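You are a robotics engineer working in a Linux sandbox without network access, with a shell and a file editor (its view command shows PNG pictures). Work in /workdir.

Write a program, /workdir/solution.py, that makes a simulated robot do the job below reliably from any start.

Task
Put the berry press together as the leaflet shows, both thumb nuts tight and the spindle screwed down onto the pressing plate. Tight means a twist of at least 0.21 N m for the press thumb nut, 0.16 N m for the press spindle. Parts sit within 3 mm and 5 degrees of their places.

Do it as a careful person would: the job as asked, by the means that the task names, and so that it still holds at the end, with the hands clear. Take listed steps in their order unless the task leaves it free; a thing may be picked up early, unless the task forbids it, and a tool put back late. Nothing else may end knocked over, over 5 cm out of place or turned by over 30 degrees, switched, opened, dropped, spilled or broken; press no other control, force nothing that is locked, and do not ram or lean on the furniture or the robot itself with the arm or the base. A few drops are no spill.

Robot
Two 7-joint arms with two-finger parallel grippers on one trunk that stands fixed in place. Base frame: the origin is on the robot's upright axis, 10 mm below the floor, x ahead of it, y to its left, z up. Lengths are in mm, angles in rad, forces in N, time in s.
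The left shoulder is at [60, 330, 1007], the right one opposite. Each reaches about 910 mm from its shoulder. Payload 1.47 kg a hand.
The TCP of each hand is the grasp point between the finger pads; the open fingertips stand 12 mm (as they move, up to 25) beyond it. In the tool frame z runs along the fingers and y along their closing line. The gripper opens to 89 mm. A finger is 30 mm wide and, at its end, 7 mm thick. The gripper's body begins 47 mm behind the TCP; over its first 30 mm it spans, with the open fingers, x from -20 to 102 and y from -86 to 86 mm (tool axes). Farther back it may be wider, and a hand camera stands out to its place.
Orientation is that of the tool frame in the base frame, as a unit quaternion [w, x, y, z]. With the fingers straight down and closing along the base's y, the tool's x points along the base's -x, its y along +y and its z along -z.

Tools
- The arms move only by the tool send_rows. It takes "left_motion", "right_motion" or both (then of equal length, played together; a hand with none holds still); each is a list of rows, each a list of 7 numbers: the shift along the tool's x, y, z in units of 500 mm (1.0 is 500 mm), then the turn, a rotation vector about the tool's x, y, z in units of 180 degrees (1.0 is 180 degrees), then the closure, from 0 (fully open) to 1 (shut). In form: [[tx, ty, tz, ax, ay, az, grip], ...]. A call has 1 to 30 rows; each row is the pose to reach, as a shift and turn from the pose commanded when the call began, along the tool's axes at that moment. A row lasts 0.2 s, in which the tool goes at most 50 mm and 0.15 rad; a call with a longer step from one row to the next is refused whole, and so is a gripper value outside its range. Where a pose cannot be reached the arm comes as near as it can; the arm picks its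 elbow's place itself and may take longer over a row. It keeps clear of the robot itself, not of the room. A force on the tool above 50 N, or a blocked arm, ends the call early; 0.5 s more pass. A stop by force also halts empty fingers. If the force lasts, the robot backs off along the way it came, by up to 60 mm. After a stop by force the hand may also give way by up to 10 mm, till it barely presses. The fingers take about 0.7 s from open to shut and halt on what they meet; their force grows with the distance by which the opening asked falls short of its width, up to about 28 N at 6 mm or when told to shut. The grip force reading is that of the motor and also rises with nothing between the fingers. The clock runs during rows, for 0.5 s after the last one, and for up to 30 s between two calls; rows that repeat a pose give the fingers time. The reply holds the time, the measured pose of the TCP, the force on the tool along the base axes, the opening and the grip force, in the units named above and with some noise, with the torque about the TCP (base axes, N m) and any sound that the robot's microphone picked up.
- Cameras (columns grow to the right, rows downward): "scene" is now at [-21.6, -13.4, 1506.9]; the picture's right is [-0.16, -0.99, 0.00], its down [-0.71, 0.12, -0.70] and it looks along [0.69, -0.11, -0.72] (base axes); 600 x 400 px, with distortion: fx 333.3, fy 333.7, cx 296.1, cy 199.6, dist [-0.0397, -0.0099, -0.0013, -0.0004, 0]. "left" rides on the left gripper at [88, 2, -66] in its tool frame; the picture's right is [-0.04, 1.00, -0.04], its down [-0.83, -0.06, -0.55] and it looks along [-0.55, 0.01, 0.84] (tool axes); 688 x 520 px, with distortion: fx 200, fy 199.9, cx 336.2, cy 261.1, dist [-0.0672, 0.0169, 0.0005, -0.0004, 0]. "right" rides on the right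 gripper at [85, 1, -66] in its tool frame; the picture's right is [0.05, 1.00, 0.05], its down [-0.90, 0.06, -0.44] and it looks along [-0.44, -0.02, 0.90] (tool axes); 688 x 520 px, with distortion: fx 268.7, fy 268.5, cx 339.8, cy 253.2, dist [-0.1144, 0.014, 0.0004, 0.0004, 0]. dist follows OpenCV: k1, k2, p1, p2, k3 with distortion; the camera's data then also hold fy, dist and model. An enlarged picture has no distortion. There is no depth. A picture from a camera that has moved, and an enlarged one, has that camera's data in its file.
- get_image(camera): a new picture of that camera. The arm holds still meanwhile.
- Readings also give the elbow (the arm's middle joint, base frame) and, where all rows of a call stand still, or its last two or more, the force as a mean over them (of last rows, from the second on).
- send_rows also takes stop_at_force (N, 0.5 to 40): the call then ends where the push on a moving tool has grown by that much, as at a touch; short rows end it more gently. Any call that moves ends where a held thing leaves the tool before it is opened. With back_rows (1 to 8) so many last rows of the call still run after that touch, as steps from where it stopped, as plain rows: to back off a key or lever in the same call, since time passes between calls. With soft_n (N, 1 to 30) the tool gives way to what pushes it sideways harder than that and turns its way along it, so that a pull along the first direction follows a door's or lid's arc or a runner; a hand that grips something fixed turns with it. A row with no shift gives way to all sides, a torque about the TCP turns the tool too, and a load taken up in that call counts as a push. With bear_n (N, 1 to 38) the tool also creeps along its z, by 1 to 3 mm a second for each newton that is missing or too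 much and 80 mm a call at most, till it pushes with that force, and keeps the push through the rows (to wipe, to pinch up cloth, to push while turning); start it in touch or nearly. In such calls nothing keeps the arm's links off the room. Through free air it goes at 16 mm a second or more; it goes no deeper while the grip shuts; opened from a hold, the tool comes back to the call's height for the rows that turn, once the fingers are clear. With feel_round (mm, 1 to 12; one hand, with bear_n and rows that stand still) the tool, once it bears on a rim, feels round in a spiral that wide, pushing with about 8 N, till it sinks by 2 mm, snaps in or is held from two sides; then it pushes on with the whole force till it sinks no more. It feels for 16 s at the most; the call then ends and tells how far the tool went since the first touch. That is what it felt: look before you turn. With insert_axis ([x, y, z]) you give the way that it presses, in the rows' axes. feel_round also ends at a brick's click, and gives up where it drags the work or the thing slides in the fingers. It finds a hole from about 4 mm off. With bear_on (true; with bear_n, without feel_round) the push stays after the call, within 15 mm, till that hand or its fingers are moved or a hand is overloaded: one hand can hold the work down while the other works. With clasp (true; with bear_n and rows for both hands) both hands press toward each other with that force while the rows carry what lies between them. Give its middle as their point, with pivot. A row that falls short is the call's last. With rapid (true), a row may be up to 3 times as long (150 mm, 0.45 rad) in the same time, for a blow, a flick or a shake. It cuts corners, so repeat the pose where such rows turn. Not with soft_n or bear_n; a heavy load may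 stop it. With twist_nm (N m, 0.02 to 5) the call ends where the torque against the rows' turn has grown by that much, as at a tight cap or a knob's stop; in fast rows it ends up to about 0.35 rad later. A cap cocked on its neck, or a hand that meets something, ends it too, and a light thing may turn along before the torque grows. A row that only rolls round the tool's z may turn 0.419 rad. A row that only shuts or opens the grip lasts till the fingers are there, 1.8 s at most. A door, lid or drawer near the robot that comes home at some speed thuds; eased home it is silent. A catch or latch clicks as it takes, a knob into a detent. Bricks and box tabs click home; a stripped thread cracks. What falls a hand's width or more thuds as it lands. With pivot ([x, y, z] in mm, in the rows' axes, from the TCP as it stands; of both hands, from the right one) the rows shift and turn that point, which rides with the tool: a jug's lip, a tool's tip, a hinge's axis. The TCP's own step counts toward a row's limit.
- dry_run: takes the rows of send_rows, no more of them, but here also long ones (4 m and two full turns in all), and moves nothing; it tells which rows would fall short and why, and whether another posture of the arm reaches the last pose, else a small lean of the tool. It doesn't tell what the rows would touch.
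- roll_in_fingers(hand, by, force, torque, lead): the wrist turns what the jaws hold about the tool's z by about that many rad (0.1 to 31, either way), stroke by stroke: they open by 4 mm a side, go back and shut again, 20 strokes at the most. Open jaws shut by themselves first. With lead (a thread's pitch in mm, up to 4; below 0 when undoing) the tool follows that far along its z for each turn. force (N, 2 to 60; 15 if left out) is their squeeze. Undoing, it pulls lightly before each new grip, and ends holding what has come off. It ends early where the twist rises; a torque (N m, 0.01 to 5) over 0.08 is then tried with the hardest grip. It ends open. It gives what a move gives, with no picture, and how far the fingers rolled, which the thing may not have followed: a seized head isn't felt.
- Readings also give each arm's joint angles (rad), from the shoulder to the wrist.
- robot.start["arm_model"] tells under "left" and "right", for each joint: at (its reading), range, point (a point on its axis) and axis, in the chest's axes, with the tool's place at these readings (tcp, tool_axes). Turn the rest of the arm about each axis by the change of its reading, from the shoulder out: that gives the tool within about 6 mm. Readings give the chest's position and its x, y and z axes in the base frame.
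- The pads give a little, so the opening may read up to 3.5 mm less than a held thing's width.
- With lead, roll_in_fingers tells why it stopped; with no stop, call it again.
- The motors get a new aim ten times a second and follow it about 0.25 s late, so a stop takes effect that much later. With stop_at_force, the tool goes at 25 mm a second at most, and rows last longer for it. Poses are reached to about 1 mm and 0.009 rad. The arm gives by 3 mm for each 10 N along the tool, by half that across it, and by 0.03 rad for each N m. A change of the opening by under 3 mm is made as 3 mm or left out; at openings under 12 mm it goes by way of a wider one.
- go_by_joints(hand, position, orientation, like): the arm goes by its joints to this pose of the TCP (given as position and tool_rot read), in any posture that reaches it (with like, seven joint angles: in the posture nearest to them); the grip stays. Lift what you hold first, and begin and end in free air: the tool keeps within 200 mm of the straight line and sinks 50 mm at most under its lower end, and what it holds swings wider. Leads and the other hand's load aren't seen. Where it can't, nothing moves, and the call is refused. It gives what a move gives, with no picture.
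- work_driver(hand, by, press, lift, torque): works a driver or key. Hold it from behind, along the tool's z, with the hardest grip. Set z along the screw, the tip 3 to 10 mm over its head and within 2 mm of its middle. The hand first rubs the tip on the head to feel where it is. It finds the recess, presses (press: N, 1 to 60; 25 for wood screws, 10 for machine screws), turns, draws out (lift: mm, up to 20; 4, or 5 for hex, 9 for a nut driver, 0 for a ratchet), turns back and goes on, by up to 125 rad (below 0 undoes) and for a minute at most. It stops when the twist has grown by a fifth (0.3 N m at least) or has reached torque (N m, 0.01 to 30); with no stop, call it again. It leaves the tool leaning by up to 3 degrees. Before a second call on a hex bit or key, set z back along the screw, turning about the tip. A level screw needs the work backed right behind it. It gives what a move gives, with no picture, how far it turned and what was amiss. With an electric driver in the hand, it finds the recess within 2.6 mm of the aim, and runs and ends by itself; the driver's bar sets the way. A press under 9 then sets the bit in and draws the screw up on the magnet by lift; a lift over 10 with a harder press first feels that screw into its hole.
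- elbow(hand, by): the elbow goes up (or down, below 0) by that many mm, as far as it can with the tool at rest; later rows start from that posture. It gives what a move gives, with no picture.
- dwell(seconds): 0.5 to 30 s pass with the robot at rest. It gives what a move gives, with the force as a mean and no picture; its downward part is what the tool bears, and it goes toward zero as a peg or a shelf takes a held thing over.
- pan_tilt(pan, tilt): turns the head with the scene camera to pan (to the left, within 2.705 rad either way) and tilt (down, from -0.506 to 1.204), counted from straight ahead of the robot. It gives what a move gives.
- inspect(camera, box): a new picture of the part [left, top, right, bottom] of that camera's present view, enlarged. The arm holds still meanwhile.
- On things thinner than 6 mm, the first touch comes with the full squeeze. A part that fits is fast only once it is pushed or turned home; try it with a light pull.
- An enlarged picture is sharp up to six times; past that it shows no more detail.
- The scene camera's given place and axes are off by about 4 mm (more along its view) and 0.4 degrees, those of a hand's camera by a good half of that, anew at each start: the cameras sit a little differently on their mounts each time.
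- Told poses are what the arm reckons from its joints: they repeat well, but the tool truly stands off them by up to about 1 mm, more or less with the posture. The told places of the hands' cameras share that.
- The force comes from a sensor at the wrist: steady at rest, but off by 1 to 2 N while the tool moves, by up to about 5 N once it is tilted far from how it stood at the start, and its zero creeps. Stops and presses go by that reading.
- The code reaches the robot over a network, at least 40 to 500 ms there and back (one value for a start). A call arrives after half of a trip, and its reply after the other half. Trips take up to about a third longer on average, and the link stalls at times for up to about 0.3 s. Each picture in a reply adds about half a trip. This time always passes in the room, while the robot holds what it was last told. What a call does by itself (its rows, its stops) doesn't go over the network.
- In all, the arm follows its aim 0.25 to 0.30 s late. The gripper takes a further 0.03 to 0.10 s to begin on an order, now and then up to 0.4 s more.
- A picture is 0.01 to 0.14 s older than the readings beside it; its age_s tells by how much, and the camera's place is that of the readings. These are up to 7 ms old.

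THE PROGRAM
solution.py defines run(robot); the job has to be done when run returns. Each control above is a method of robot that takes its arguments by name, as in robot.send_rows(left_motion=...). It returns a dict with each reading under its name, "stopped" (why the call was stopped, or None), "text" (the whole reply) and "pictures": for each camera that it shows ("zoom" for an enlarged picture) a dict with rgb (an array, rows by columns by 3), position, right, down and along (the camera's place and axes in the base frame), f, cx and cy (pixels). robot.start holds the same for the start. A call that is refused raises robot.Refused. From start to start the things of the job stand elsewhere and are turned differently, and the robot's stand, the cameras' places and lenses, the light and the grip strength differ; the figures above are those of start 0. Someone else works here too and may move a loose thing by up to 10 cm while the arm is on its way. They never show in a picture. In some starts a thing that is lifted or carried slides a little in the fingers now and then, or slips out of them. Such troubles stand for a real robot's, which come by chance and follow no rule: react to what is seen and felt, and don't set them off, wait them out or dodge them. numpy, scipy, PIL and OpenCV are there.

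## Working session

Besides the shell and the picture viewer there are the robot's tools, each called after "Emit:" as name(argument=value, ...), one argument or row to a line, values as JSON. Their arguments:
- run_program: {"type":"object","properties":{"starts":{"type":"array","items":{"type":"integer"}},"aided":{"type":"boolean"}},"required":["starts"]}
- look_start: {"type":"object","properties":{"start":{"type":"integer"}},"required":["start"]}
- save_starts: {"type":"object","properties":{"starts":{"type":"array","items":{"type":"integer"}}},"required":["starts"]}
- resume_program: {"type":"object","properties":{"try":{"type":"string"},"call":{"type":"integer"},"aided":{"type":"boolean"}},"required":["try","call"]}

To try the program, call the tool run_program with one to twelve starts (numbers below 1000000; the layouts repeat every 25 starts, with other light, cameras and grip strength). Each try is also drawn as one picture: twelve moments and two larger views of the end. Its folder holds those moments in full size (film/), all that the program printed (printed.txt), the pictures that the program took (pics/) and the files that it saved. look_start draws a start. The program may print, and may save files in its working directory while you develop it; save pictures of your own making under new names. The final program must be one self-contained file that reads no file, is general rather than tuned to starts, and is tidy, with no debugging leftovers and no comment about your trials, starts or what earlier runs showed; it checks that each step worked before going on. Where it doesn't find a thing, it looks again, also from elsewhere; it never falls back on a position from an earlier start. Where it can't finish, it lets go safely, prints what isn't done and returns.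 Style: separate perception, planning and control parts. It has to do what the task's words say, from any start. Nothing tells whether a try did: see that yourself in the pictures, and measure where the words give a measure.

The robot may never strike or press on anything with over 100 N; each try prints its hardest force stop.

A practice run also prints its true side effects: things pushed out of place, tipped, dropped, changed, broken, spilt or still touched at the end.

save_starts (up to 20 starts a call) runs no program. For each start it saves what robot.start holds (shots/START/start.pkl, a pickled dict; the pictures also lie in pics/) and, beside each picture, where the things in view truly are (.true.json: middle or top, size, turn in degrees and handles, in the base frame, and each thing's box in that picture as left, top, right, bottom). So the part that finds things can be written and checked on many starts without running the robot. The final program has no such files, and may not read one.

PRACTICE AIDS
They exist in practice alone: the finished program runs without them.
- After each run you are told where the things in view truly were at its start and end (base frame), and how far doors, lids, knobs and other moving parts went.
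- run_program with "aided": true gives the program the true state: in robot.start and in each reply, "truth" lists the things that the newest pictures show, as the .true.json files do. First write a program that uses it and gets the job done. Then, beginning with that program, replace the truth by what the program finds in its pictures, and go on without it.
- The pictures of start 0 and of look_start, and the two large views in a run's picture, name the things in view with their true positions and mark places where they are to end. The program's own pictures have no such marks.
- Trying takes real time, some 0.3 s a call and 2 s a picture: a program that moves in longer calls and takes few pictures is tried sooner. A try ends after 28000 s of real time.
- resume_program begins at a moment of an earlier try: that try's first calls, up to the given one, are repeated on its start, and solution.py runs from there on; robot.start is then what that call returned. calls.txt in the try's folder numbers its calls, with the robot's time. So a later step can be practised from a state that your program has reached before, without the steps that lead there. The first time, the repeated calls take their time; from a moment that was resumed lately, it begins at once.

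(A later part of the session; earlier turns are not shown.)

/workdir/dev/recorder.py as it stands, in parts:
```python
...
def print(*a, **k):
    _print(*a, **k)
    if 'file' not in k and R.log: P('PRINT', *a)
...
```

Emit:
run_program(
  starts=[350,351,353,354,356,357,359,361,364,367,368,374],
)

```text
start 350: the program ran to its end; ended at 1312 s after 526 calls; force stops 0; side effects: none; picture: runs/039_start350/film.png
truly, at the start (base frame, mm): press pan middle [842.0, -128.0, 850.0], turned -103.0 degrees; basket stave middle [590.0, 188.0, 811.0], turned 89.0 degrees; basket stave middle [588.0, 104.0, 811.0], turned 89.0 degrees; basket stave middle [634.0, 187.0, 811.0], turned 89.0 degrees; basket stave middle [632.0, 103.0, 811.0], turned 89.0 degrees; basket stave middle [679.0, 186.0, 811.0], turned -91.0 degrees; basket stave middle [677.0, 102.0, 811.0], turned -91.0 degrees; basket stave middle [724.0, 185.0, 811.0], turned -91.0 degrees; basket stave middle [722.0, 101.0, 811.0], turned -91.0 degrees; basket hoop middle [715.0, -503.0, 772.0], turned -91.0 degrees; pressing plate middle [759.0, -320.0, 813.0], turned 143.0 degrees; press beam middle [599.0, -409.0, 785.0], turned -109.0 degrees; press thumb nut middle [591.0, 275.0, 770.0], turned -139.0 degrees; press thumb nut middle [597.0, 335.0, 758.0], turned -88.0 degrees; press spindle middle [656.0, 309.0, 772.0], turned 106.0 degrees; hoop board middle [675.0, -434.0, 762.0], turned -91.0 degrees
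truly, at the end (base frame, mm): press pan middle [601.0, -96.0, 850.0], turned -100.0 degrees; basket stave middle [602.0, -40.0, 842.0], turned -167.0 degrees; basket stave middle [628.0, -156.0, 842.0], turned 12.0 degrees; basket stave middle [564.0, -67.0, 842.0], turned 58.0 degrees; basket stave middle [665.0, -131.0, 842.0], turned 57.0 degrees; basket stave middle [583.0, -148.0, 842.0], turned -32.0 degrees; basket stave middle [647.0, -49.0, 842.0], turned -33.0 degrees; basket stave middle [557.0, -112.0, 842.0], turned -77.0 degrees; basket stave middle [673.0, -85.0, 842.0], turned -77.0 degrees; basket hoop middle [615.0, -97.0, 885.0], turned -11.0 degrees; pressing plate middle [614.0, -99.0, 860.0], turned 167.0 degrees; press beam middle [615.0, -98.0, 930.0], turned -100.0 degrees; press thumb nut middle [596.0, -201.0, 944.0], turned 119.0 degrees; press thumb nut middle [632.0, 4.0, 944.0], turned -178.0 degrees; press spindle middle [615.0, -98.0, 958.0], turned 63.0 degrees; hoop board middle [675.0, -434.0, 762.0], turned -91.0 degrees
the beam slipped out of the right hand; looking again
The press is together, with the nuts and the spindle tight.

start 351: the program ran to its end; ended at 1464 s after 548 calls; force stops 0; side effects: none; picture: runs/039_start351/film.png
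truly, at the start (base frame, mm): press pan middle [880.0, -122.0, 828.0], turned -89.0 degrees; basket stave middle [567.0, 205.0, 791.0], turned 92.0 degrees; basket stave middle [572.0, 126.0, 791.0], turned -85.0 degrees; basket stave middle [592.0, 221.0, 791.0], turned 93.0 degrees; basket stave middle [613.0, 129.0, 791.0], turned 93.0 degrees; basket stave middle [650.0, 210.0, 791.0], turned -87.0 degrees; basket stave middle [655.0, 131.0, 791.0], turned -87.0 degrees; basket stave middle [692.0, 212.0, 791.0], turned -87.0 degrees; basket stave middle [696.0, 134.0, 791.0], turned -87.0 degrees; basket hoop middle [756.0, -477.0, 754.0], turned -89.0 degrees; pressing plate middle [755.0, -322.0, 792.0], turned -89.0 degrees; press beam middle [639.0, -434.0, 766.0], turned -78.0 degrees; press thumb nut middle [632.0, 365.0, 741.0], turned -107.0 degrees; press thumb nut middle [626.0, 266.0, 752.0], turned -170.0 degrees; press spindle middle [766.0, 300.0, 754.0], turned 168.0 degrees
truly, at the end (base frame, mm): press pan middle [592.0, -76.0, 828.0], turned -101.0 degrees; basket stave middle [651.0, -109.0, 820.0], turned 57.0 degrees; basket stave middle [616.0, -132.0, 820.0], turned -169.0 degrees; basket stave middle [659.0, -67.0, 820.0], turned 102.0 degrees; basket stave middle [574.0, -125.0, 820.0], turned 146.0 degrees; basket stave middle [635.0, -31.0, 820.0], turned -33.0 degrees; basket stave middle [550.0, -89.0, 820.0], turned -78.0 degrees; basket stave middle [558.0, -48.0, 820.0], turned -123.0 degrees; basket stave middle [593.0, -24.0, 820.0], turned 12.0 degrees; basket hoop middle [604.0, -79.0, 860.0], turned -168.0 degrees; pressing plate middle [606.0, -78.0, 837.0], turned -77.0 degrees; press beam middle [605.0, -79.0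, 902.0], turned 79.0 degrees; press thumb nut middle [623.0, 17.0, 915.0], turned 152.0 degrees; press thumb nut middle [586.0, -174.0, 915.0], turned 6.0 degrees; press spindle middle [605.0, -79.0, 928.0], turned -18.0 degrees
The press is together, with the nuts and the spindle tight.

start 353: the program ran to its end; ended at 1293 s after 502 calls; force stops 0; side effects: none; picture: runs/039_start353/film.png
truly, at the start (base frame, mm): press pan middle [738.0, -233.0, 831.0], turned -87.0 degrees; basket stave middle [550.0, 76.0, 792.0], turned 89.0 degrees; basket stave middle [548.0, -8.0, 792.0], turned 89.0 degrees; basket stave middle [595.0, 75.0, 792.0], turned -90.0 degrees; basket stave middle [593.0, -9.0, 792.0], turned 89.0 degrees; basket stave middle [639.0, 74.0, 792.0], turned -91.0 degrees; basket stave middle [637.0, -10.0, 792.0], turned -91.0 degrees; basket stave middle [683.0, 73.0, 792.0], turned -91.0 degrees; basket stave middle [682.0, -11.0, 792.0], turned -91.0 degrees; basket hoop middle [652.0, -586.0, 753.0], turned -94.0 degrees; pressing plate middle [666.0, -435.0, 793.0], turned -94.0 degrees; press beam middle [523.0, -499.0, 766.0], turned 88.0 degrees; press thumb nut middle [577.0, 251.0, 739.0], turned 173.0 degrees; press thumb nut middle [642.0, 243.0, 739.0], turned 105.0 degrees; press spindle middle [535.0, 163.0, 754.0], turned 149.0 degrees; hoop board middle [615.0, -517.0, 742.0], turned -94.0 degrees
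truly, at the end (base frame, mm): press pan middle [570.0, -211.0, 831.0], turned -98.0 degrees; basket stave middle [526.0, -227.0, 823.0], turned 104.0 degrees; basket stave middle [641.0, -198.0, 823.0], turned -76.0 degrees; basket stave middle [613.0, -162.0, 823.0], turned 149.0 degrees; basket stave middle [634.0, -242.0, 823.0], turned 59.0 degrees; basket stave middle [532.0, -183.0, 823.0], turned -121.0 degrees; basket stave middle [598.0, -270.0, 823.0], turned -166.0 degrees; basket stave middle [568.0, -156.0, 823.0], turned 14.0 degrees; basket stave middle [553.0, -263.0, 823.0], turned 149.0 degrees; basket hoop middle [584.0, -212.0, 865.0], turned -147.0 degrees; pressing plate middle [584.0, -212.0, 841.0], turned -68.0 degrees; press beam middle [583.0, -212.0, 910.0], turned -98.0 degrees; press thumb nut middle [569.0, -315.0, 924.0], turned 133.0 degrees; press thumb nut middle [598.0, -110.0, 924.0], turned 77.0 degrees; press spindle middle [583.0, -212.0, 938.0], turned -166.0 degrees; hoop board middle [615.0, -517.0, 742.0], turned -94.0 degrees
The press is together, with the nuts and the spindle tight.

start 354: the program ran to its end; ended at 1166 s after 495 calls; force stops 0; side effects: none; picture: runs/039_start354/film.png
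truly, at the start (base frame, mm): press pan middle [759.0, -95.0, 828.0], turned -80.0 degrees; basket stave middle [536.0, 213.0, 790.0], turned 95.0 degrees; basket stave middle [544.0, 122.0, 790.0], turned 95.0 degrees; basket stave middle [579.0, 216.0, 790.0], turned 93.0 degrees; basket stave middle [586.0, 135.0, 790.0], turned 95.0 degrees; basket stave middle [622.0, 220.0, 790.0], turned -85.0 degrees; basket stave middle [630.0, 139.0, 790.0], turned -85.0 degrees; basket stave middle [666.0, 224.0, 790.0], turned -85.0 degrees; basket stave middle [673.0, 142.0, 790.0], turned -85.0 degrees; basket hoop middle [735.0, -464.0, 752.0], turned -85.0 degrees; pressing plate middle [723.0, -300.0, 792.0], turned -85.0 degrees; press beam middle [593.0, -418.0, 765.0], turned 97.0 degrees; press thumb nut middle [604.0, 265.0, 749.0], turned -25.0 degrees; press thumb nut middle [626.0, 345.0, 738.0], turned 100.0 degrees; press spindle middle [533.0, 383.0, 746.0], turned -156.0 degrees
truly, at the end (base frame, mm): press pan middle [575.0, -64.0, 828.0], turned -100.0 degrees; basket stave middle [576.0, -11.0, 820.0], turned -167.0 degrees; basket stave middle [601.0, -123.0, 820.0], turned 13.0 degrees; basket stave middle [532.0, -79.0, 820.0], turned 103.0 degrees; basket stave middle [638.0, -98.0, 820.0], turned 58.0 degrees; basket stave middle [558.0, -115.0, 820.0], turned -32.0 degrees; basket stave middle [645.0, -54.0, 820.0], turned -77.0 degrees; basket stave middle [539.0, -36.0, 820.0], turned -122.0 degrees; basket stave middle [620.0, -18.0, 820.0], turned -32.0 degrees; basket hoop middle [589.0, -67.0, 862.0], turned -28.0 degrees; pressing plate middle [589.0, -67.0, 838.0], turned -61.0 degrees; press beam middle [589.0, -67.0, 906.0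], turned -100.0 degrees; press thumb nut middle [571.0, -167.0, 919.0], turned -21.0 degrees; press thumb nut middle [606.0, 33.0, 919.0], turned 112.0 degrees; press spindle middle [589.0, -67.0, 932.0], turned 11.0 degrees
The press is together, with the nuts and the spindle tight.

start 356: the program ran to its end; ended at 1428 s after 533 calls; force stops 0; side effects: none; picture: runs/039_start356/film.png
truly, at the start (base frame, mm): press pan middle [822.0, -138.0, 833.0], turned -89.0 degrees; basket stave middle [592.0, 183.0, 796.0], turned 91.0 degrees; basket stave middle [592.0, 104.0, 796.0], turned 91.0 degrees; basket stave middle [633.0, 183.0, 796.0], turned 91.0 degrees; basket stave middle [634.0, 104.0, 796.0], turned 91.0 degrees; basket stave middle [675.0, 183.0, 796.0], turned -89.0 degrees; basket stave middle [676.0, 105.0, 796.0], turned -89.0 degrees; basket stave middle [716.0, 184.0, 796.0], turned -89.0 degrees; basket stave middle [717.0, 105.0, 796.0], turned -89.0 degrees; basket hoop middle [730.0, -517.0, 760.0], turned -96.0 degrees; pressing plate middle [750.0, -347.0, 798.0], turned -96.0 degrees; press beam middle [626.0, -423.0, 772.0], turned 91.0 degrees; press thumb nut middle [678.0, 305.0, 747.0], turned 72.0 degrees; press thumb nut middle [721.0, 252.0, 758.0], turned -43.0 degrees; press spindle middle [585.0, 281.0, 760.0], turned 104.0 degrees
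truly, at the end (base frame, mm): press pan middle [597.0, -90.0, 833.0], turned -104.0 degrees; basket stave middle [566.0, -60.0, 825.0], turned 53.0 degrees; basket stave middle [618.0, -147.0, 825.0], turned 8.0 degrees; basket stave middle [556.0, -101.0, 825.0], turned 98.0 degrees; basket stave middle [654.0, -126.0, 825.0], turned 53.0 degrees; basket stave middle [602.0, -38.0, 825.0], turned 8.0 degrees; basket stave middle [577.0, -137.0, 825.0], turned -37.0 degrees; basket stave middle [643.0, -49.0, 825.0], turned -37.0 degrees; basket stave middle [665.0, -85.0, 825.0], turned -82.0 degrees; basket hoop middle [611.0, -93.0, 865.0], turned -101.0 degrees; pressing plate middle [610.0, -93.0, 842.0], turned -65.0 degrees; press beam middle [611.0, -92.0, 907.0], turned -104.0 degrees; press thumb nut middle [586.0, -187.0, 920.0], turned -44.0 degrees; press thumb nut middle [634.0, 1.0, 920.0], turned -23.0 degrees; press spindle middle [611.0, -92.0, 933.0], turned 157.0 degrees; hoop board middle [694.0, -438.0, 750.0], turned -96.0 degrees
the stave slipped out of the left hand; looking again
The press is together, with the nuts and the spindle tight.

start 357: the program ran to its end; ended at 1405 s after 504 calls; force stops 0; side effects: none; picture: runs/039_start357/film.png
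truly, at the start (base frame, mm): press pan middle [843.0, -185.0, 829.0], turned -95.0 degrees; basket stave middle [563.0, 145.0, 792.0], turned 89.0 degrees; basket stave middle [579.0, 70.0, 792.0], turned 89.0 degrees; basket stave middle [623.0, 149.0, 792.0], turned 89.0 degrees; basket stave middle [621.0, 69.0, 792.0], turned 89.0 degrees; basket stave middle [665.0, 148.0, 792.0], turned -91.0 degrees; basket stave middle [664.0, 69.0, 792.0], turned -91.0 degrees; basket stave middle [707.0, 148.0, 792.0], turned -91.0 degrees; basket stave middle [706.0, 68.0, 792.0], turned -91.0 degrees; basket hoop middle [717.0, -542.0, 754.0], turned -88.0 degrees; pressing plate middle [674.0, -394.0, 792.0], turned -105.0 degrees; press beam middle [599.0, -491.0, 766.0], turned 106.0 degrees; press thumb nut middle [706.0, 305.0, 741.0], turned 18.0 degrees; press thumb nut middle [613.0, 211.0, 752.0], turned -144.0 degrees; press spindle middle [577.0, 304.0, 749.0], turned 134.0 degrees
truly, at the end (base frame, mm): press pan middle [598.0, -126.0, 829.0], turned -106.0 degrees; basket stave middle [666.0, -123.0, 821.0], turned 96.0 degrees; basket stave middle [617.0, -185.0, 821.0], turned 7.0 degrees; basket stave middle [555.0, -136.0, 821.0], turned 96.0 degrees; basket stave middle [655.0, -164.0, 821.0], turned 51.0 degrees; basket stave middle [646.0, -86.0, 821.0], turned -38.0 degrees; basket stave middle [567.0, -95.0, 821.0], turned 52.0 degrees; basket stave middle [604.0, -74.0, 821.0], turned 7.0 degrees; basket stave middle [576.0, -174.0, 821.0], turned -38.0 degrees; basket hoop middle [611.0, -129.0, 862.0], turned -48.0 degrees; pressing plate middle [612.0, -129.0, 838.0], turned -87.0 degrees; press beam middle [611.0, -129.0, 904.0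], turned -106.0 degrees; press thumb nut middle [637.0, -35.0, 917.0], turned -118.0 degrees; press thumb nut middle [584.0, -224.0, 917.0], turned 109.0 degrees; press spindle middle [612.0, -129.0, 930.0], turned -132.0 degrees; hoop board middle [674.0, -473.0, 744.0], turned -88.0 degrees
The press is together, with the nuts and the spindle tight.

start 359: the program ran to its end; ended at 1343 s after 531 calls; force stops 0; side effects: none; picture: runs/039_start359/film.png
truly, at the start (base frame, mm): press pan middle [815.0, -90.0, 837.0], turned -88.0 degrees; basket stave middle [596.0, 214.0, 801.0], turned 91.0 degrees; basket stave middle [597.0, 135.0, 801.0], turned 91.0 degrees; basket stave middle [638.0, 214.0, 801.0], turned 91.0 degrees; basket stave middle [639.0, 135.0, 801.0], turned 91.0 degrees; basket stave middle [680.0, 215.0, 801.0], turned -89.0 degrees; basket stave middle [681.0, 136.0, 801.0], turned -89.0 degrees; basket stave middle [722.0, 216.0, 801.0], turned -89.0 degrees; basket stave middle [723.0, 136.0, 801.0], turned -89.0 degrees; basket hoop middle [751.0, -451.0, 764.0], turned -86.0 degrees; pressing plate middle [775.0, -271.0, 802.0], turned 173.0 degrees; press beam middle [604.0, -389.0, 776.0], turned 108.0 degrees; press thumb nut middle [638.0, 367.0, 750.0], turned -156.0 degrees; press thumb nut middle [779.0, 367.0, 750.0], turned 61.0 degrees; press spindle middle [744.0, 275.0, 798.0], turned 119.0 degrees
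truly, at the end (base frame, mm): press pan middle [600.0, -89.0, 837.0], turned -90.0 degrees; basket stave middle [562.0, -110.0, 829.0], turned 113.0 degrees; basket stave middle [635.0, -140.0, 829.0], turned 22.0 degrees; basket stave middle [635.0, -37.0, 829.0], turned 158.0 degrees; basket stave middle [665.0, -110.0, 829.0], turned 67.0 degrees; basket stave middle [562.0, -68.0, 829.0], turned -112.0 degrees; basket stave middle [592.0, -37.0, 829.0], turned -157.0 degrees; basket stave middle [592.0, -140.0, 829.0], turned -23.0 degrees; basket stave middle [665.0, -68.0, 829.0], turned -67.0 degrees; basket hoop middle [615.0, -88.0, 870.0], turned -96.0 degrees; pressing plate middle [614.0, -89.0, 846.0], turned -164.0 degrees; press beam middle [614.0, -89.0, 912.0], turned -90.0 degrees; press thumb nut middle [614.0, 9.0, 925.0], turned 104.0 degrees; press thumb nut middle [613.0, -186.0, 925.0], turned -11.0 degrees; press spindle middle [614.0, -89.0, 938.0], turned -28.0 degrees
the nut isn't where it should be; looking again
The press is together, with the nuts and the spindle tight.

start 361: the program ran to its end; ended at 1238 s after 501 calls; force stops 0; side effects: none; picture: runs/039_start361/film.png
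truly, at the start (base frame, mm): press pan middle [809.0, -279.0, 837.0], turned -93.0 degrees; basket stave middle [575.0, 47.0, 799.0], turned 84.0 degrees; basket stave middle [566.0, -34.0, 799.0], turned 84.0 degrees; basket stave middle [618.0, 42.0, 799.0], turned 84.0 degrees; basket stave middle [609.0, -38.0, 799.0], turned 84.0 degrees; basket stave middle [660.0, 37.0, 799.0], turned -96.0 degrees; basket stave middle [651.0, -43.0, 799.0], turned -96.0 degrees; basket stave middle [703.0, 32.0, 799.0], turned -96.0 degrees; basket stave middle [694.0, -48.0, 799.0], turned -96.0 degrees; basket hoop middle [634.0, -641.0, 761.0], turned -96.0 degrees; pressing plate middle [656.0, -471.0, 800.0], turned -96.0 degrees; press beam middle [493.0, -557.0, 770.0], turned -122.0 degrees; press thumb nut middle [658.0, 88.0, 759.0], turned -177.0 degrees; press thumb nut middle [571.0, 179.0, 748.0], turned -149.0 degrees; press spindle middle [642.0, 230.0, 756.0], turned -83.0 degrees; stave board middle [668.0, 22.0, 763.0], turned -96.0 degrees
truly, at the end (base frame, mm): press pan middle [562.0, -222.0, 837.0], turned -104.0 degrees; basket stave middle [609.0, -180.0, 829.0], turned -37.0 degrees; basket stave middle [621.0, -259.0, 829.0], turned 53.0 degrees; basket stave middle [567.0, -169.0, 829.0], turned 8.0 degrees; basket stave middle [632.0, -217.0, 829.0], turned -82.0 degrees; basket stave middle [541.0, -271.0, 829.0], turned 143.0 degrees; basket stave middle [583.0, -282.0, 829.0], turned -172.0 degrees; basket stave middle [519.0, -234.0, 829.0], turned -82.0 degrees; basket stave middle [530.0, -191.0, 829.0], turned -127.0 degrees; basket hoop middle [576.0, -225.0, 870.0], turned -56.0 degrees; pressing plate middle [576.0, -225.0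, 846.0], turned -77.0 degrees; press beam middle [576.0, -226.0, 913.0], turned 76.0 degrees; press thumb nut middle [600.0, -129.0, 927.0], turned 29.0 degrees; press thumb nut middle [550.0, -322.0, 927.0], turned 48.0 degrees; press spindle middle [576.0, -226.0, 940.0], turned -146.0 degrees; hoop board middle [598.0, -562.0, 751.0], turned -96.0 degrees
The press is together, with the nuts and the spindle tight.

start 364: the program ran to its end; ended at 1366 s after 547 calls; force stops 0; side effects: none; picture: runs/039_start364/film.png
truly, at the start (base frame, mm): press pan middle [790.0, -378.0, 844.0], turned -108.0 degrees; basket stave middle [586.0, -27.0, 806.0], turned 75.0 degrees; basket stave middle [554.0, -87.0, 806.0], turned 78.0 degrees; basket stave middle [613.0, -17.0, 806.0], turned 78.0 degrees; basket stave middle [596.0, -96.0, 806.0], turned 78.0 degrees; basket stave middle [655.0, -25.0, 806.0], turned -102.0 degrees; basket stave middle [638.0, -105.0, 806.0], turned -102.0 degrees; basket stave middle [697.0, -34.0, 806.0], turned -102.0 degrees; basket stave middle [680.0, -113.0, 806.0], turned -102.0 degrees; basket hoop middle [552.0, -709.0, 767.0], turned -103.0 degrees; pressing plate middle [573.0, -542.0, 806.0], turned -162.0 degrees; press beam middle [455.0, -629.0, 779.0], turned 85.0 degrees; press thumb nut middle [725.0, 103.0, 755.0], turned 63.0 degrees; press thumb nut middle [637.0, 141.0, 755.0], turned -60.0 degrees; press spindle middle [779.0, -14.0, 774.0], turned 114.0 degrees; hoop board middle [529.0, -629.0, 757.0], turned -103.0 degrees
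truly, at the end (base frame, mm): press pan middle [537.0, -274.0, 844.0], turned -112.0 degrees; basket stave middle [509.0, -320.0, 836.0], turned -44.0 degrees; basket stave middle [588.0, -238.0, 836.0], turned -44.0 degrees; basket stave middle [508.0, -240.0, 836.0], turned 46.0 degrees; basket stave middle [591.0, -319.0, 836.0], turned 46.0 degrees; basket stave middle [606.0, -278.0, 836.0], turned 91.0 degrees; basket stave middle [492.0, -280.0, 836.0], turned -89.0 degrees; basket stave middle [549.0, -222.0, 836.0], turned -179.0 degrees; basket stave middle [550.0, -337.0, 836.0], turned -179.0 degrees; basket hoop middle [550.0, -279.0, 877.0], turned -68.0 degrees; pressing plate middle [549.0, -280.0, 853.0], turned -138.0 degrees; press beam middle [550.0, -279.0, 921.0], turned -112.0 degrees; press thumb nut middle [586.0, -186.0, 934.0], turned 123.0 degrees; press thumb nut middle [512.0, -372.0, 934.0], turned 64.0 degrees; press spindle middle [550.0, -279.0, 947.0], turned -34.0 degrees; hoop board middle [529.0, -629.0, 757.0], turned -103.0 degrees
the spindle has stuck on its way down; looking again
The press is together, with the nuts and the spindle tight.

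start 367: the program ran to its end; ended at 1551 s after 635 calls; force stops 0; side effects: none; picture: runs/039_start367/film.png
truly, at the start (base frame, mm): press pan middle [847.0, -193.0, 839.0], turned -95.0 degrees; basket stave middle [576.0, 110.0, 803.0], turned 89.0 degrees; basket stave middle [575.0, 31.0, 803.0], turned 89.0 degrees; basket stave middle [617.0, 109.0, 803.0], turned 89.0 degrees; basket stave middle [616.0, 30.0, 803.0], turned 90.0 degrees; basket stave middle [659.0, 109.0, 803.0], turned -91.0 degrees; basket stave middle [658.0, 30.0, 803.0], turned -91.0 degrees; basket stave middle [701.0, 108.0, 803.0], turned -91.0 degrees; basket stave middle [700.0, 29.0, 803.0], turned -91.0 degrees; basket hoop middle [680.0, -533.0, 767.0], turned -90.0 degrees; pressing plate middle [683.0, -381.0, 805.0], turned -90.0 degrees; press beam middle [575.0, -458.0, 780.0], turned -106.0 degrees; press thumb nut middle [638.0, 262.0, 753.0], turned 77.0 degrees; press thumb nut middle [743.0, 208.0, 764.0], turned -179.0 degrees; press spindle middle [756.0, 136.0, 779.0], turned -9.0 degrees
truly, at the end (base frame, mm): press pan middle [596.0, -156.0, 839.0], turned -99.0 degrees; basket stave middle [638.0, -111.0, 832.0], turned -32.0 degrees; basket stave middle [622.0, -212.0, 832.0], turned 13.0 degrees; basket stave middle [663.0, -146.0, 832.0], turned 103.0 degrees; basket stave middle [656.0, -187.0, 832.0], turned 58.0 degrees; basket stave middle [562.0, -128.0, 832.0], turned -122.0 degrees; basket stave middle [580.0, -205.0, 832.0], turned 149.0 degrees; basket stave middle [596.0, -104.0, 832.0], turned 13.0 degrees; basket stave middle [555.0, -170.0, 832.0], turned -77.0 degrees; basket hoop middle [609.0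, -158.0, 872.0], turned -21.0 degrees; pressing plate middle [610.0, -158.0, 849.0], turned -76.0 degrees; press beam middle [609.0, -157.0, 914.0], turned -99.0 degrees; press thumb nut middle [624.0, -62.0, 927.0], turned 74.0 degrees; press thumb nut middle [593.0, -254.0, 927.0], turned -78.0 degrees; press spindle middle [609.0, -157.0, 940.0], turned 34.0 degrees; hoop board middle [638.0, -467.0, 757.0], turned -90.0 degrees
the spindle isn't where it should be; looking again
the spindle isn't where it should be; looking again
The press is together, with the nuts and the spindle tight.

start 368: the program ran to its end; ended at 1595 s after 623 calls; force stops 0; side effects: none; picture: runs/039_start368/film.png
truly, at the start (base frame, mm): press pan middle [858.0, -176.0, 835.0], turned -96.0 degrees; basket stave middle [592.0, 134.0, 798.0], turned 86.0 degrees; basket stave middle [590.0, 76.0, 798.0], turned 87.0 degrees; basket stave middle [637.0, 166.0, 798.0], turned 88.0 degrees; basket stave middle [631.0, 74.0, 798.0], turned 87.0 degrees; basket stave middle [678.0, 151.0, 798.0], turned -93.0 degrees; basket stave middle [673.0, 71.0, 798.0], turned -93.0 degrees; basket stave middle [720.0, 148.0, 798.0], turned -93.0 degrees; basket stave middle [715.0, 69.0, 798.0], turned -93.0 degrees; basket hoop middle [693.0, -546.0, 760.0], turned -93.0 degrees; pressing plate middle [706.0, -374.0, 799.0], turned -93.0 degrees; press beam middle [543.0, -445.0, 772.0], turned -93.0 degrees; press thumb nut middle [647.0, 297.0, 748.0], turned -45.0 degrees; press thumb nut middle [727.0, 282.0, 748.0], turned 117.0 degrees; press spindle middle [784.0, 199.0, 766.0], turned 98.0 degrees; stave board middle [686.0, 136.0, 762.0], turned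 -93.0 degrees
truly, at the end (base frame, mm): press pan middle [601.0, -109.0, 835.0], turned -107.0 degrees; basket stave middle [657.0, -149.0, 827.0], turned 51.0 degrees; basket stave middle [620.0, -169.0, 827.0], turned 6.0 degrees; basket stave middle [571.0, -78.0, 827.0], turned 51.0 degrees; basket stave middle [669.0, -107.0, 827.0], turned 96.0 degrees; basket stave middle [558.0, -119.0, 827.0], turned -84.0 degrees; basket stave middle [609.0, -58.0, 827.0], turned -175.0 degrees; basket stave middle [579.0, -156.0, 827.0], turned -39.0 degrees; basket stave middle [649.0, -71.0, 827.0], turned -39.0 degrees; basket hoop middle [615.0, -113.0, 868.0], turned -64.0 degrees; pressing plate middle [614.0, -113.0, 844.0], turned -76.0 degrees; press beam middle [614.0, -113.0, 910.0], turned 73.0 degrees; press thumb nut middle [586.0, -207.0, 923.0], turned -171.0 degrees; press thumb nut middle [642.0, -20.0, 923.0], turned -6.0 degrees; press spindle middle [614.0, -113.0, 936.0], turned 5.0 degrees; hoop board middle [652.0, -468.0, 751.0], turned -93.0 degrees
the stave slipped out of the right hand; looking again
the nut slipped out of the left hand; looking again
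The press is together, with the nuts and the spindle tight.

start 374: the program ran to its end; ended at 1095 s after 499 calls; force stops 0; side effects: none; picture: runs/039_start374/film.png
truly, at the start (base frame, mm): press pan middle [723.0, -398.0, 841.0], turned -97.0 degrees; basket stave middle [567.0, -28.0, 804.0], turned 76.0 degrees; basket stave middle [565.0, -113.0, 804.0], turned 77.0 degrees; basket stave middle [610.0, -28.0, 804.0], turned 77.0 degrees; basket stave middle [606.0, -122.0, 804.0], turned 77.0 degrees; basket stave middle [666.0, -53.0, 804.0], turned -103.0 degrees; basket stave middle [648.0, -131.0, 804.0], turned -103.0 degrees; basket stave middle [707.0, -62.0, 804.0], turned -103.0 degrees; basket stave middle [689.0, -141.0, 804.0], turned -103.0 degrees; basket hoop middle [572.0, -736.0, 766.0], turned -97.0 degrees; pressing plate middle [595.0, -579.0, 805.0], turned -97.0 degrees; press beam middle [450.0, -660.0, 778.0], turned 85.0 degrees; press thumb nut middle [802.0, 52.0, 753.0], turned 153.0 degrees; press thumb nut middle [599.0, 109.0, 753.0], turned 158.0 degrees; press spindle middle [736.0, 15.0, 772.0], turned -49.0 degrees; stave board middle [672.0, -69.0, 768.0], turned -103.0 degrees
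truly, at the end (base frame, mm): press pan middle [537.0, -297.0, 841.0], turned -120.0 degrees; basket stave middle [541.0, -359.0, 833.0], turned -7.0 degrees; basket stave middle [605.0, -310.0, 833.0], turned -97.0 degrees; basket stave middle [555.0, -248.0, 833.0], turned -7.0 degrees; basket stave middle [491.0, -296.0, 833.0], turned 83.0 degrees; basket stave middle [503.0, -338.0, 833.0], turned 128.0 degrees; basket stave middle [593.0, -268.0, 833.0], turned 128.0 degrees; basket stave middle [514.0, -259.0, 833.0], turned -142.0 degrees; basket stave middle [583.0, -348.0, 833.0], turned -142.0 degrees; basket hoop middle [548.0, -303.0, 874.0], turned 31.0 degrees; pressing plate middle [549.0, -303.0, 851.0], turned -71.0 degrees; press beam middle [548.0, -304.0, 917.0], turned -120.0 degrees; press thumb nut middle [597.0, -217.0, 930.0], turned 67.0 degrees; press thumb nut middle [499.0, -389.0, 930.0], turned 24.0 degrees; press spindle middle [548.0, -304.0, 943.0], turned -45.0 degrees; hoop board middle [543.0, -662.0, 756.0], turned -97.0 degrees
The press is together, with the nuts and the spindle tight.
```

```bash
cd /workdir && cmp solution.py runs/039_start374/solution.py && echo same && python3 -c "import ast;ast.parse(open('solution.py').read());print('parses')" && wc -l solution.py && grep -nE "open\(|pickle|imwrite|\.save\(|truth|np\.load" solution.py; ls runs/039_start374
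```

```text
same
parses
2073 solution.py
calls.txt
film
film.png
pics
printed.txt
solution.py
```

View /workdir/runs/039_start374/film.png

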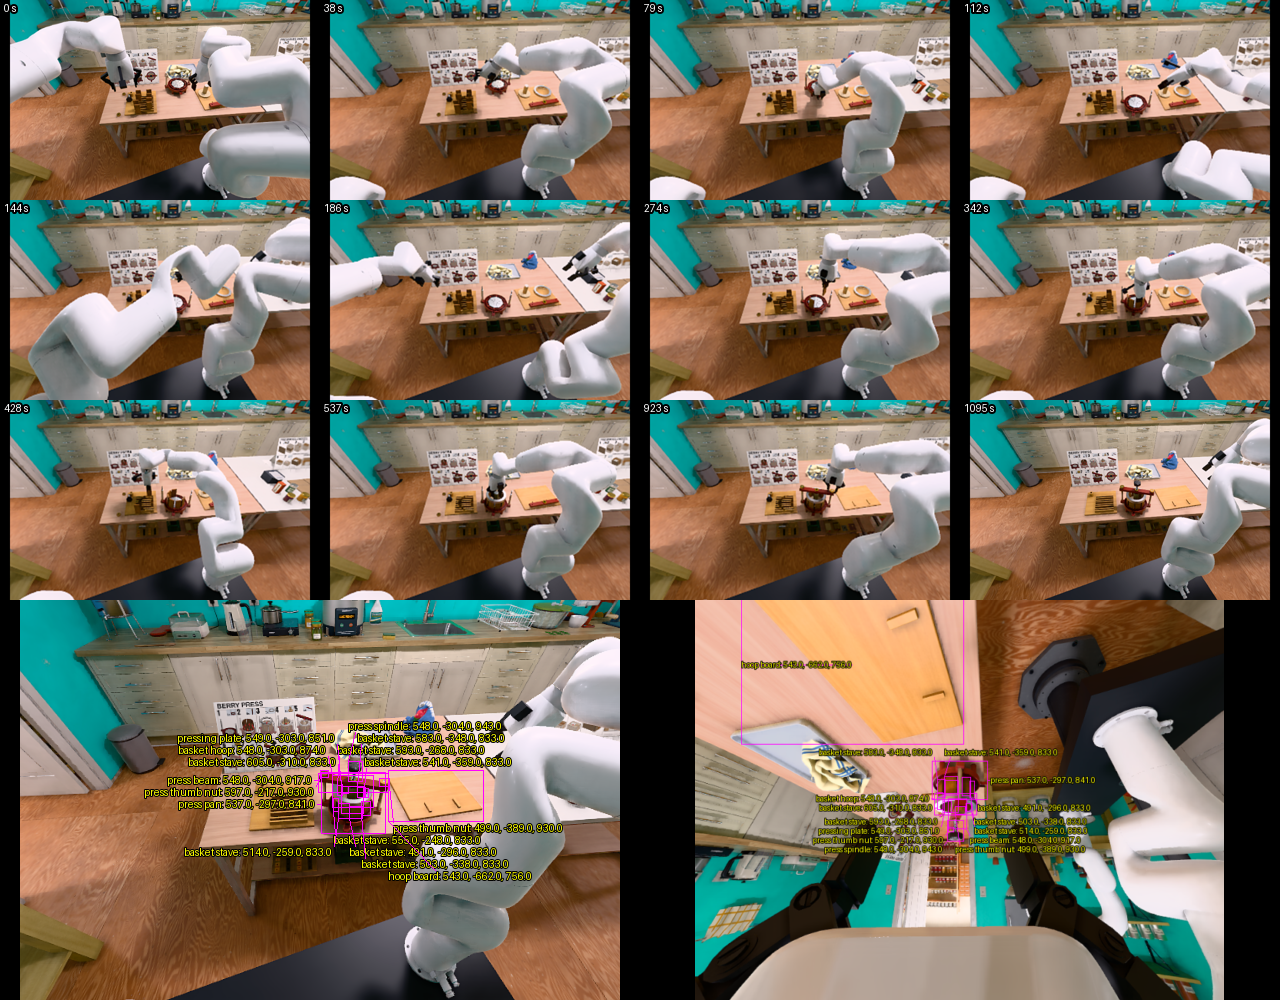

